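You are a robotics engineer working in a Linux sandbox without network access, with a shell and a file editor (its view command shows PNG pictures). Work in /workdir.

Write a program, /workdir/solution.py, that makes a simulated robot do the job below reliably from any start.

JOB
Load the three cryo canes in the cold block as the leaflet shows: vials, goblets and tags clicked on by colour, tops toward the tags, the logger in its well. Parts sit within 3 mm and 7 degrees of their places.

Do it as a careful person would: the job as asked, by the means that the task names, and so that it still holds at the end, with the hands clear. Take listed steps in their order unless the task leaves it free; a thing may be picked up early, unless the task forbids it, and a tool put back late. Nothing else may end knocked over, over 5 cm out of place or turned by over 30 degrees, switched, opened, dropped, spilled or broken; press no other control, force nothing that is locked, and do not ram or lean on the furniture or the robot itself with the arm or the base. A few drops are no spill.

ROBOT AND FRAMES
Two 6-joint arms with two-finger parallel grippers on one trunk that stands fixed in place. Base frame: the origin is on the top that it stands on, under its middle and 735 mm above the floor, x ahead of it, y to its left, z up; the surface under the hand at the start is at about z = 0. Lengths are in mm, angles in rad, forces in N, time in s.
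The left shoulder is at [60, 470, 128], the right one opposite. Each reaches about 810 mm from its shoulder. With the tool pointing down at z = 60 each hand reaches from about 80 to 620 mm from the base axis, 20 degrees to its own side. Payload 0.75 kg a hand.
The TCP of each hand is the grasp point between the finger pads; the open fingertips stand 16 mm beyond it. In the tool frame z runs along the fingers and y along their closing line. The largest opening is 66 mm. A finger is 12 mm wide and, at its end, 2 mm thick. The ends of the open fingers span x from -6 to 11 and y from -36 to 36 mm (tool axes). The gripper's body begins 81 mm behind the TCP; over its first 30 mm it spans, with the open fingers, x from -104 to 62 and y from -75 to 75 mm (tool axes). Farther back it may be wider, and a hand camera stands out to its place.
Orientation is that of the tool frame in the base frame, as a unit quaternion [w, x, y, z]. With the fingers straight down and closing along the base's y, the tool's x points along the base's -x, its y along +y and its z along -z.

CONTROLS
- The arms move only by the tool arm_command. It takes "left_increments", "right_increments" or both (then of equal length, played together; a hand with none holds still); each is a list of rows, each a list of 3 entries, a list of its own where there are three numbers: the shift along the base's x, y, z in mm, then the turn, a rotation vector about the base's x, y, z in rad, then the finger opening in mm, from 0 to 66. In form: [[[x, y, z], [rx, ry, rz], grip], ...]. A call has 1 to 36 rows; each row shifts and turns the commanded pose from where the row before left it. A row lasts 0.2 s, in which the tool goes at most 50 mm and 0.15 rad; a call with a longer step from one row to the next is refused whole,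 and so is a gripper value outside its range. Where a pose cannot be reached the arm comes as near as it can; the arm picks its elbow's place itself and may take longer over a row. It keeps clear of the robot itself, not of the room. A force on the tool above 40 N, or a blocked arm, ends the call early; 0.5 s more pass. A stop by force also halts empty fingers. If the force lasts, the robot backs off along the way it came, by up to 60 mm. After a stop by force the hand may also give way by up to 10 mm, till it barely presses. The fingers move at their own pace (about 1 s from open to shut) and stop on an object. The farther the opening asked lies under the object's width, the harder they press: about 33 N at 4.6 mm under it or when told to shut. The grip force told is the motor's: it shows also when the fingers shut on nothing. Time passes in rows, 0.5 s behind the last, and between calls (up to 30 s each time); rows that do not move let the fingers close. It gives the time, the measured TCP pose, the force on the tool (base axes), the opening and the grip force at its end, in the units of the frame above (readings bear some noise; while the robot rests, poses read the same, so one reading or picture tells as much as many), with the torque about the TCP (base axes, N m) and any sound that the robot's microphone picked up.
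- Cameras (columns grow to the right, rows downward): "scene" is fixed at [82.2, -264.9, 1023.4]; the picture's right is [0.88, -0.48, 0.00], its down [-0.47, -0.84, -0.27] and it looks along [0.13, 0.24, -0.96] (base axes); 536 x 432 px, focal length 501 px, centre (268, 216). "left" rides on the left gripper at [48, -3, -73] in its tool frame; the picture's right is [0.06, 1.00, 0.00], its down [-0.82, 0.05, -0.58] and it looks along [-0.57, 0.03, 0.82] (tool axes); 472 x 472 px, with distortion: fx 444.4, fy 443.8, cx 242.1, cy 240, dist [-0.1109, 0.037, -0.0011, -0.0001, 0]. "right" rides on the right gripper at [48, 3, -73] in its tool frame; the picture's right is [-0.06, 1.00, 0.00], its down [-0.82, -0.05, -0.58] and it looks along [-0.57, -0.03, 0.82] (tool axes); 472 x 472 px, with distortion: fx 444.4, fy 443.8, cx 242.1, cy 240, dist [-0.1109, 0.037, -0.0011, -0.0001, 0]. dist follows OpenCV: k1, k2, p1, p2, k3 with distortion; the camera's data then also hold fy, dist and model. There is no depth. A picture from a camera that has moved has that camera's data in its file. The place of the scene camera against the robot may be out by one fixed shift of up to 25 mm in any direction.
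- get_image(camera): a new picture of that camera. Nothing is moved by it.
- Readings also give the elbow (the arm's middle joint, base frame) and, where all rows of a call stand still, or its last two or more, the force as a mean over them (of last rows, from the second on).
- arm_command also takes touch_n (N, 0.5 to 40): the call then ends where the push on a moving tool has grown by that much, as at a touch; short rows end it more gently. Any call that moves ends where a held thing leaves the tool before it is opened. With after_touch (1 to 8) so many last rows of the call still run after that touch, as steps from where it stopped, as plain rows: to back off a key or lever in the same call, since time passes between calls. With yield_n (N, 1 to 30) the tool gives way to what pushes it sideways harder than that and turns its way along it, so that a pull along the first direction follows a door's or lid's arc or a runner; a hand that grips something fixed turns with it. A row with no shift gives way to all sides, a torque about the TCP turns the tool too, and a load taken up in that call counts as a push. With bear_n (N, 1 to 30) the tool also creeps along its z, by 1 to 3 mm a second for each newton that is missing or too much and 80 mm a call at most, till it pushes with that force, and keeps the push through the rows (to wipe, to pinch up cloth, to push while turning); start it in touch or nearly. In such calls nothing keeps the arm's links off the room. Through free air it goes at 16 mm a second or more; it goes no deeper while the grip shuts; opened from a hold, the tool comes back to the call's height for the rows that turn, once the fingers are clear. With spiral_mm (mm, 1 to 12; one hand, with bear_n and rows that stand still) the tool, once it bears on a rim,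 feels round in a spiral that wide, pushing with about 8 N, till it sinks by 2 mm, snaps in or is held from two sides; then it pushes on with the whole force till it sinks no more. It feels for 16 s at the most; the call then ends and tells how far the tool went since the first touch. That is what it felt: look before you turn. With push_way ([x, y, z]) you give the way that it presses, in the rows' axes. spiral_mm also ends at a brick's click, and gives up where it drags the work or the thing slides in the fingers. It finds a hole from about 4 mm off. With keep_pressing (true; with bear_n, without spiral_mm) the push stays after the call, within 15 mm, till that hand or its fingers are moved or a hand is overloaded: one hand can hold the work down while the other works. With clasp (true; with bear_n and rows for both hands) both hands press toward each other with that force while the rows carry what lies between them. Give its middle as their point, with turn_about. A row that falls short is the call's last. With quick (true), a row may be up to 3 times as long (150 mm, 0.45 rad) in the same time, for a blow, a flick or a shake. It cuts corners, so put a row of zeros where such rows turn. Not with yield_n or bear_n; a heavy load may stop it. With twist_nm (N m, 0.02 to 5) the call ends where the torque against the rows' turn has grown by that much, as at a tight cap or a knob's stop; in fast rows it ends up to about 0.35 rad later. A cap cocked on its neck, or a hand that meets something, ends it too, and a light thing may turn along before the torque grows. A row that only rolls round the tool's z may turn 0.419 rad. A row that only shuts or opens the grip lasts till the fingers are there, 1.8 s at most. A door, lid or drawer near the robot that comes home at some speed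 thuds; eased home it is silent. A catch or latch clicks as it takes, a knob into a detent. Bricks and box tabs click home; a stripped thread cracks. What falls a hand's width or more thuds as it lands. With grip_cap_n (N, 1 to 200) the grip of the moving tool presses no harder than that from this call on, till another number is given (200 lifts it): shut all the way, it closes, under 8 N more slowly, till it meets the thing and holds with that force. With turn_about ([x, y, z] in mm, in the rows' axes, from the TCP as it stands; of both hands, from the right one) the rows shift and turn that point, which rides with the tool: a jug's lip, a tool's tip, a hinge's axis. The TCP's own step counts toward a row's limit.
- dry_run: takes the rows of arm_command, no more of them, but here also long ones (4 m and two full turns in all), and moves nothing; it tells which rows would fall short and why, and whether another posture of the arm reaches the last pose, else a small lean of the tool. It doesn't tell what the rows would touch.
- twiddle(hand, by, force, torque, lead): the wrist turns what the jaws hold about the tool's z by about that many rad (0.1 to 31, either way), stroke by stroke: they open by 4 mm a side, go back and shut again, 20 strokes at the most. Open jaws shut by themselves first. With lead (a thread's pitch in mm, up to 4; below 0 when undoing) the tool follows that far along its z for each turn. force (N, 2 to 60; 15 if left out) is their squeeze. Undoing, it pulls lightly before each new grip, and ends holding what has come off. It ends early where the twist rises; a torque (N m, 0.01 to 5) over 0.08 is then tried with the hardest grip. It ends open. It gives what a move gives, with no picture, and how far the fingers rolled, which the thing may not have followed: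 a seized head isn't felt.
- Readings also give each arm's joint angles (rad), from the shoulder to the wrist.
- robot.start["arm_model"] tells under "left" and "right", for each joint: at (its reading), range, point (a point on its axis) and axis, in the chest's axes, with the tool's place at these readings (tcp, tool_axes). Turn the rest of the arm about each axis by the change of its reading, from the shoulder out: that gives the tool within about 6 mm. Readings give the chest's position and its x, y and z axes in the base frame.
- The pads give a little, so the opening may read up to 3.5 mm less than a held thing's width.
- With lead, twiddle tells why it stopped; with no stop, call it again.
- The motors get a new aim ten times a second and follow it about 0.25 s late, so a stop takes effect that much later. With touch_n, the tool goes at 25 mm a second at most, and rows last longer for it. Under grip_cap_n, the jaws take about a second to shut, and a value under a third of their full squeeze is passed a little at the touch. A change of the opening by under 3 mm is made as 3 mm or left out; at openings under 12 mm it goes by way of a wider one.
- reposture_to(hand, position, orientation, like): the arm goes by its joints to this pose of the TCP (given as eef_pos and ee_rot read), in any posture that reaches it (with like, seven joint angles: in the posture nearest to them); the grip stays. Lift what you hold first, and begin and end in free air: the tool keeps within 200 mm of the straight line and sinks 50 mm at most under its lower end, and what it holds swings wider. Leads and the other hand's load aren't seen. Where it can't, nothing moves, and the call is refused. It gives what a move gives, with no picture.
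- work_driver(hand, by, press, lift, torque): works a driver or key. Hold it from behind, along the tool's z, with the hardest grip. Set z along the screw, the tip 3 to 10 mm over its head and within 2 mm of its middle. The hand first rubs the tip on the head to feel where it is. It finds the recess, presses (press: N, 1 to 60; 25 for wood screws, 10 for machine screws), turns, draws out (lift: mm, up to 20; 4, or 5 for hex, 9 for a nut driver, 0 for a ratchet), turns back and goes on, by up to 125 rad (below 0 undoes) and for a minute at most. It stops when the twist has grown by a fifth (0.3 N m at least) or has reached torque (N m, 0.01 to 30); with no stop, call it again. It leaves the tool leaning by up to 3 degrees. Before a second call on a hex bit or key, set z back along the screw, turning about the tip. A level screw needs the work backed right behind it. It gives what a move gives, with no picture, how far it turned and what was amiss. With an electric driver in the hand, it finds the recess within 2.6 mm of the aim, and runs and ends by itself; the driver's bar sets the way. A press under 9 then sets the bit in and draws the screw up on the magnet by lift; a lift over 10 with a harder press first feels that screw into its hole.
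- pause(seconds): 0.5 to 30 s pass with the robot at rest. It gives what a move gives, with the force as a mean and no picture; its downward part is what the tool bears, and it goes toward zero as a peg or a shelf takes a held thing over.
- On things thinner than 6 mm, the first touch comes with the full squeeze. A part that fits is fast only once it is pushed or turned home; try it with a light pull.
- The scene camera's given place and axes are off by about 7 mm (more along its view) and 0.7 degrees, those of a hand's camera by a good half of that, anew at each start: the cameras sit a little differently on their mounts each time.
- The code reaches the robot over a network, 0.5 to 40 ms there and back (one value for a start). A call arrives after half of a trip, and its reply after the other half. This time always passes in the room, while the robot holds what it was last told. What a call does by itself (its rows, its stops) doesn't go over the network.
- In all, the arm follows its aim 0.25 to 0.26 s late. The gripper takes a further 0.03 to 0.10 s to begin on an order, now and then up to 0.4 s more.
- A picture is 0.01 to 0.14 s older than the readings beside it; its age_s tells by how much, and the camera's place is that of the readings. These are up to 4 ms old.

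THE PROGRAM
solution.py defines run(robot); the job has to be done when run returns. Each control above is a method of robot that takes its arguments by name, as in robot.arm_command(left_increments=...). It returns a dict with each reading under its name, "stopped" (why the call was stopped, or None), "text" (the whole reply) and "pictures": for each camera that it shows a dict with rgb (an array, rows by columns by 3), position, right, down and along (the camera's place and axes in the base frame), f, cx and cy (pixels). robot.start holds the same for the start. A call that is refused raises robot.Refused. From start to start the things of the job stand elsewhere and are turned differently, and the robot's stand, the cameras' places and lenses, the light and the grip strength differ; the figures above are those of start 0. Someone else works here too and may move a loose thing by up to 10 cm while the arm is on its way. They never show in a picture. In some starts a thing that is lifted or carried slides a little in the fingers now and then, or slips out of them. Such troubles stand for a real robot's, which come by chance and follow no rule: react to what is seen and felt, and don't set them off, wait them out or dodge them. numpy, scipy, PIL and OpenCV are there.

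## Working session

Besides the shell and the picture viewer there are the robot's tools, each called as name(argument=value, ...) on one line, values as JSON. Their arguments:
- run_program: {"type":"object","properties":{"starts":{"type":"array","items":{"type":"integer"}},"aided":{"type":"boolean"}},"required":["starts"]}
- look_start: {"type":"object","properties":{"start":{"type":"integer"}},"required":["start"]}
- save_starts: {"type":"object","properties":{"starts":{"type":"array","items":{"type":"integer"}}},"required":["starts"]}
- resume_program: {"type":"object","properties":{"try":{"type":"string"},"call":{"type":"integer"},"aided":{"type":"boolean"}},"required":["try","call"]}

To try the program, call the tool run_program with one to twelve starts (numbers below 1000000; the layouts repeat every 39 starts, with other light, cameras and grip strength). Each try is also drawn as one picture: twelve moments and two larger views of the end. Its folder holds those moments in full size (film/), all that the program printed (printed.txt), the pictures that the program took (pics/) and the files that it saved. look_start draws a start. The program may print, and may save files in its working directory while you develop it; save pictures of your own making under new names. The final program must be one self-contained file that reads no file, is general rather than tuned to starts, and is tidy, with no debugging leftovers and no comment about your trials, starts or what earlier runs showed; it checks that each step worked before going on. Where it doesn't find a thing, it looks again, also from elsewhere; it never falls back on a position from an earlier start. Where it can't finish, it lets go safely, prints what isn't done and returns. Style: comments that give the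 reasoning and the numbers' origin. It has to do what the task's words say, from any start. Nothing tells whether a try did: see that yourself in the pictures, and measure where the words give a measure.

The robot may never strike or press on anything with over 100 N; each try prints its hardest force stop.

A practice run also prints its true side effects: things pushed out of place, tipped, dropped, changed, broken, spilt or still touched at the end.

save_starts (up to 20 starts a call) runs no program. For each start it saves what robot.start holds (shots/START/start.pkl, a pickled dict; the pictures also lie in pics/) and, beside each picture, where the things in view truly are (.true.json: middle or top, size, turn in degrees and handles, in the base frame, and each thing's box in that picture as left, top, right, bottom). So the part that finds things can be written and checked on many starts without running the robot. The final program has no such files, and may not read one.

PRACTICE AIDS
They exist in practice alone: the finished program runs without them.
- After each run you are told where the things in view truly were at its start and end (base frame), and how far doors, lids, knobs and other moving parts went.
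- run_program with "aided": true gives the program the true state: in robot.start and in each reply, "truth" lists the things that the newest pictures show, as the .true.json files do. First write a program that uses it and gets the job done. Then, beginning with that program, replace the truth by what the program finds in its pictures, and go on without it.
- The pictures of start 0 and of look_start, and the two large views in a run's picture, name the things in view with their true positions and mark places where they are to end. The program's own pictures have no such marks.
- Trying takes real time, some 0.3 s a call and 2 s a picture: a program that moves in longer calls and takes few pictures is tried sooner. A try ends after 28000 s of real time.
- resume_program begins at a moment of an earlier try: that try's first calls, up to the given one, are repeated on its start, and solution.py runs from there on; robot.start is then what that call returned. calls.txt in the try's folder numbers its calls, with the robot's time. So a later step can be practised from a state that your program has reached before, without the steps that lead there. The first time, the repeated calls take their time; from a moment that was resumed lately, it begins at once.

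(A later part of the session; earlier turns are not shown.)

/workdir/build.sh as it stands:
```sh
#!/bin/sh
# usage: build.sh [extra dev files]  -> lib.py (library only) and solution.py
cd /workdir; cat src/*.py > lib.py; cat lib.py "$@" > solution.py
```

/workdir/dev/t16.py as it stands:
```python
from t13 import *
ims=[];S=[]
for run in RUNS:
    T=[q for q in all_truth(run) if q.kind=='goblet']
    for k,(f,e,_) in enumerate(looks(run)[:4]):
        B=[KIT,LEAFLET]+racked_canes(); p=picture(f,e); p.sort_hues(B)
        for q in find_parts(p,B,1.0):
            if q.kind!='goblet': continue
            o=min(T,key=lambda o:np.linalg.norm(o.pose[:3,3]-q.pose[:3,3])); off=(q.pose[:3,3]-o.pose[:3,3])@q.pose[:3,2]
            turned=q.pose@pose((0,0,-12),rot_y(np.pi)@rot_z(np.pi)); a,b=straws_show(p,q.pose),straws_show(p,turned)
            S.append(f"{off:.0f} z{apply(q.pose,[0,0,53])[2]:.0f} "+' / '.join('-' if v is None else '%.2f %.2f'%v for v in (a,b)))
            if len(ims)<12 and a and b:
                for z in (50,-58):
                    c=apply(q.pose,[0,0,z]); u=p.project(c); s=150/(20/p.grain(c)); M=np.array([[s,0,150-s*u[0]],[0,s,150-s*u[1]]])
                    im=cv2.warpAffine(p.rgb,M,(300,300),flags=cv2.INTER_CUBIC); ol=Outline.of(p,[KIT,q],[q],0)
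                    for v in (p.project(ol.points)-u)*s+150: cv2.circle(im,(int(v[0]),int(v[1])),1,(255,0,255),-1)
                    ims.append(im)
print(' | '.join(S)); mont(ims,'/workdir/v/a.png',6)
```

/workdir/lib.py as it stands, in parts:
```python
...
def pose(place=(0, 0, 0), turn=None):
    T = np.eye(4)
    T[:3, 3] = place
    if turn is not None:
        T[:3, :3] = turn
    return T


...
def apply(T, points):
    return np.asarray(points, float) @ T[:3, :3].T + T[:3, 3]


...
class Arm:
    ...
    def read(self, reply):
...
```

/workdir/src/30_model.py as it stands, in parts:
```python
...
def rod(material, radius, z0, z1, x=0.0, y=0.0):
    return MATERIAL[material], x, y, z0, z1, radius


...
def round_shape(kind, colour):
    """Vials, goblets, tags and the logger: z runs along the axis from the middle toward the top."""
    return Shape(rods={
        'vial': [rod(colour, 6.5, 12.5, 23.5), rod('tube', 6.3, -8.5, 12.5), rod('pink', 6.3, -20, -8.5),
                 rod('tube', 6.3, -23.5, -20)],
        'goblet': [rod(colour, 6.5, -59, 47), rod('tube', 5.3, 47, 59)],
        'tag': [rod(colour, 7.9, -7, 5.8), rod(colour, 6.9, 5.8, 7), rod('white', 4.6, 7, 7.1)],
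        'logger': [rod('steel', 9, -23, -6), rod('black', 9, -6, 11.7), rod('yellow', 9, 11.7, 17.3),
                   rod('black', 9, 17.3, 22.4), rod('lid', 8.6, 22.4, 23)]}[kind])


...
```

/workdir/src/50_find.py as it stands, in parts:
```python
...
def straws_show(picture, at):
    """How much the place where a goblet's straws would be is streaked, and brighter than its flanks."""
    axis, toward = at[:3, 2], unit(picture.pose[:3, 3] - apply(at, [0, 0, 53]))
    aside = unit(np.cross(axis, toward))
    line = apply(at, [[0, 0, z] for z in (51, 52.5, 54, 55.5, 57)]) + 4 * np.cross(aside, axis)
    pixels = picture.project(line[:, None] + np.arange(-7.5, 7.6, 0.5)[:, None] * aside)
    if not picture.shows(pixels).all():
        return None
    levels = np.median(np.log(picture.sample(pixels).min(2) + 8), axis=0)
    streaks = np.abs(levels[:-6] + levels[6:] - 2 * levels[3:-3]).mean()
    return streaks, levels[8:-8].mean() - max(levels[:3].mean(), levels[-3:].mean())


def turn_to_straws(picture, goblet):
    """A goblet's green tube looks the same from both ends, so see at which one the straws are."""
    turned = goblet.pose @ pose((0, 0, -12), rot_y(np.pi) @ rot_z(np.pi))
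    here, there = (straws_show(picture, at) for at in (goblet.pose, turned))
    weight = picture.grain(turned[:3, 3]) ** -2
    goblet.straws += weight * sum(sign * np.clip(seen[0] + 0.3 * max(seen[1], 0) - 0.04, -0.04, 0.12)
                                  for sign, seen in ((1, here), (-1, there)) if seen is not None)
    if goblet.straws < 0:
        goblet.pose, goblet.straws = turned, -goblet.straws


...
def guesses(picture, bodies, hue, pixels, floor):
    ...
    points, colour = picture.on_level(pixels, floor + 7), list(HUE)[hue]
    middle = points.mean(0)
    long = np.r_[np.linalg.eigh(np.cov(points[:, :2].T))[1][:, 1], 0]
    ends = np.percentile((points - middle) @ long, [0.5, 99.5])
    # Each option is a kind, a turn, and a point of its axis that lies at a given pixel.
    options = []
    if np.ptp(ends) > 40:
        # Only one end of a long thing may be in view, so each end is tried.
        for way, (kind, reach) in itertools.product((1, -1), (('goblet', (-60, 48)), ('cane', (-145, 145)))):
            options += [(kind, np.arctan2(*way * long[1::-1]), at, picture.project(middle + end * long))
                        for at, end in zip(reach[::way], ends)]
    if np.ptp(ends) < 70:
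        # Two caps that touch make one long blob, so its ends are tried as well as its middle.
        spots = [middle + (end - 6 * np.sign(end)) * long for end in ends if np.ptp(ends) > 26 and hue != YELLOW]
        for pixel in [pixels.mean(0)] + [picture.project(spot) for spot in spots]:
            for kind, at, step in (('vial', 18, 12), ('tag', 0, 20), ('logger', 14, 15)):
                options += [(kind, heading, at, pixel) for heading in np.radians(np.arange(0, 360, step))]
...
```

View /workdir/v/a.png

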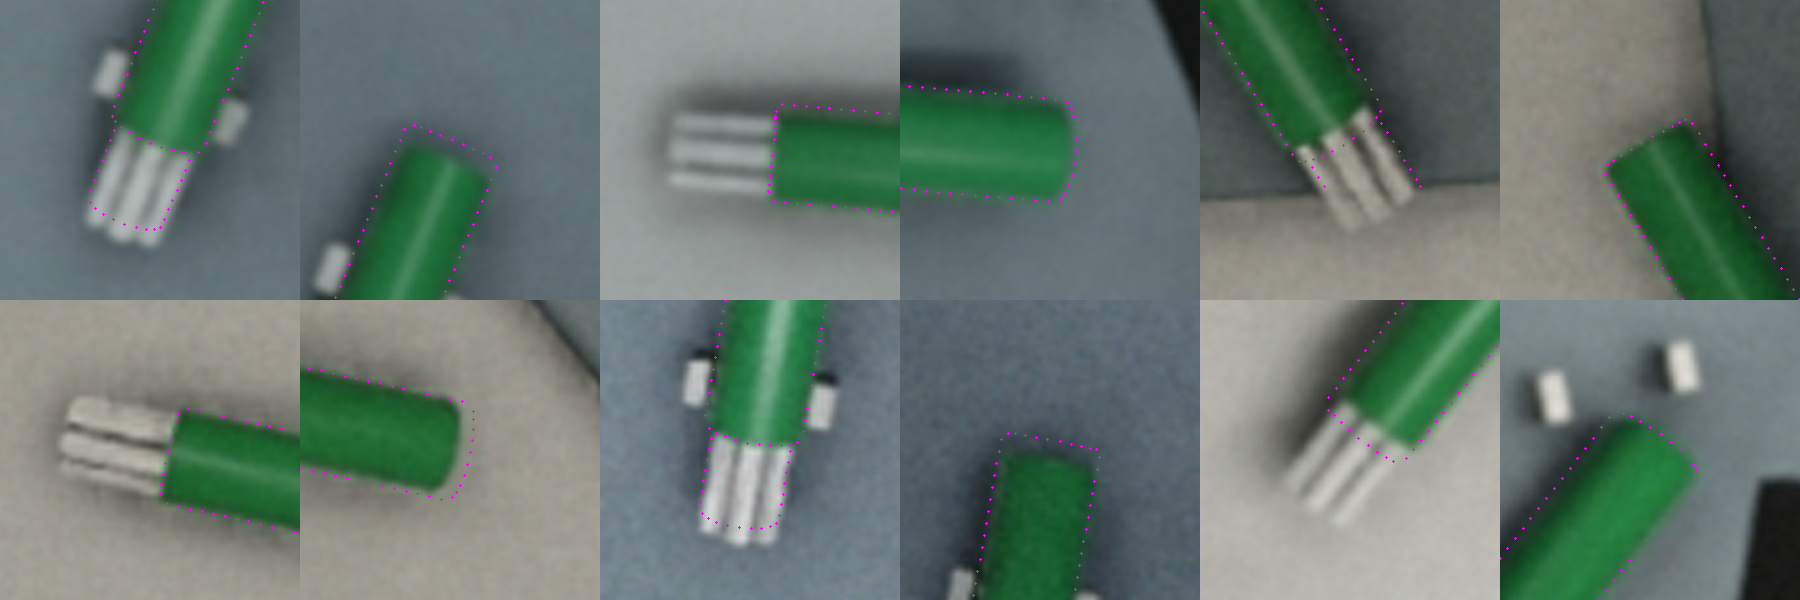

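```bash
cd /workdir && export OMP_NUM_THREADS=1 OPENBLAS_NUM_THREADS=1 && python - <<'EOF'
s=open('src/30_model.py').read()
s=s.replace("rod(colour, 6.5, -59, 47), rod('tube', 5.3, 47, 59)","rod(colour, 6.4, -58.8, 45), rod('tube', 5.3, 45, 59)"); open('src/30_model.py','w').write(s)
s=open('src/50_find.py').read()
s=s.replace("(51, 52.5, 54, 55.5, 57)","(49, 50.5, 52, 53.5, 55)").replace("apply(at, [0, 0, 53])","apply(at, [0, 0, 52])").replace("pose((0, 0, -12), rot_y","pose((0, 0, -13.8), rot_y").replace("(-60, 48)","(-60, 46)")
s=s.replace("streaks = np.abs(levels[:-6] + levels[6:] - 2 * levels[3:-3]).mean()","streaks = np.median(np.abs(levels[:-6] + levels[6:] - 2 * levels[3:-3]))")
s=s.replace("np.clip(seen[0] + 0.3 * max(seen[1], 0) - 0.04, -0.04, 0.12)","np.clip(seen[0] + 0.2 * seen[1] - 0.06, -0.06, 0.15)")
open('src/50_find.py','w').write(s)
EOF
./build.sh; cd dev; sed -i 's/(0,0,-12)/(0,0,-13.8)/' t16.py; python t16.py
```

```text
-0 z14 0.28 0.68 / 0.01 -0.02 | -0 z14 0.22 0.29 / - | 0 z14 0.25 0.06 / 0.01 -0.02 | 1 z14 - / 0.05 -0.38 | 0 z14 0.33 0.27 / 0.02 -0.04 | 0 z6 - / 0.02 -0.21 | 1 z6 - / 0.02 -0.10 | 0 z14 - / 0.02 -0.02 | 1 z6 0.22 0.15 / 0.01 -0.02 | -0 z14 - / 0.02 -0.10 | -0 z14 0.34 0.69 / 0.02 -0.03 | -0 z14 - / 0.02 -0.11 | 1 z7 - / 0.02 -0.21 | 0 z14 - / 0.07 -0.10 | -0 z14 0.26 -0.04 / 0.10 0.07 | -0 z7 0.20 0.24 / - | 1 z14 - / - | 0 z7 0.21 0.03 / 0.01 -0.03 | -0 z14 0.44 0.64 / 0.01 -0.06 | -2 z14 0.60 0.97 / - | -2 z14 0.35 0.48 / - | -0 z14 0.28 0.36 / - | -1 z14 - / 0.04 -0.25 | -0 z14 0.31 0.54 / - | 0 z14 0.10 0.10 / 0.01 -0.05 | -2 z14 0.45 0.79 / - | 0 z14 0.19 -0.06 / 0.01 -0.06 | -2 z14 0.35 0.45 / - | -0 z14 0.29 0.40 / - | 0 z14 - / 0.03 -0.08 | -0 z14 0.49 0.75 / 0.01 -0.03 | 0 z14 - / - | -1 z14 0.33 0.34 / - | 1 z14 - / 0.03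 -0.23 | -0 z14 0.31 0.61 / - | -0 z14 0.36 0.69 / 0.01 -0.06 | -2 z14 0.47 0.86 / - | -2 z14 0.33 0.44 / - | -0 z14 0.25 0.38 / - | 0 z14 - / 0.04 -0.40 | -0 z6 - / 0.01 -0.07 | -0 z14 0.33 0.56 / 0.01 -0.04 | -0 z6 0.24 0.15 / 0.01 -0.03 | 0 z6 0.18 0.16 / 0.01 -0.04 | 0 z14 - / 0.01 -0.08 | 0 z14 - / 0.02 -0.16 | -1 z20 0.47 0.63 / - | -1 z20 0.41 0.47 / 0.01 -0.04 | 0 z14 0.43 0.46 / 0.01 -0.05 | 0 z7 0.21 0.07 / 0.08 0.02 | 0 z7 0.09 0.19 / 0.02 -0.00 | -0 z6 0.13 0.07 / 0.01 -0.03 | -0 z14 0.29 0.58 / - | -1 z22 0.12 -0.03 / - | -2 z14 0.45 0.89 / - | -0 z14 0.09 -0.04 / 0.05 -0.42 | -2 z14 0.29 0.47 / - | -1 z14 0.26 0.35 / - | 16 z14 - / - | -1 z14 0.18 0.15 / 0.04 -0.10 | -0 z14 0.31 0.10 / 0.12 0.03 | -1 z14 0.20 0.12 / - | -48 z15 0.02 -0.01 / 0.02 -0.03 | 21 z25 - / 0.03 0.03 | 4 z6 - / 0.01 -0.03 | -0 z5 0.22 0.28 / 0.01 -0.03 | -0 z14 0.30 0.36 / 0.02 -0.05 | -0 z5 0.49 -0.05 / 0.01 -0.02
```

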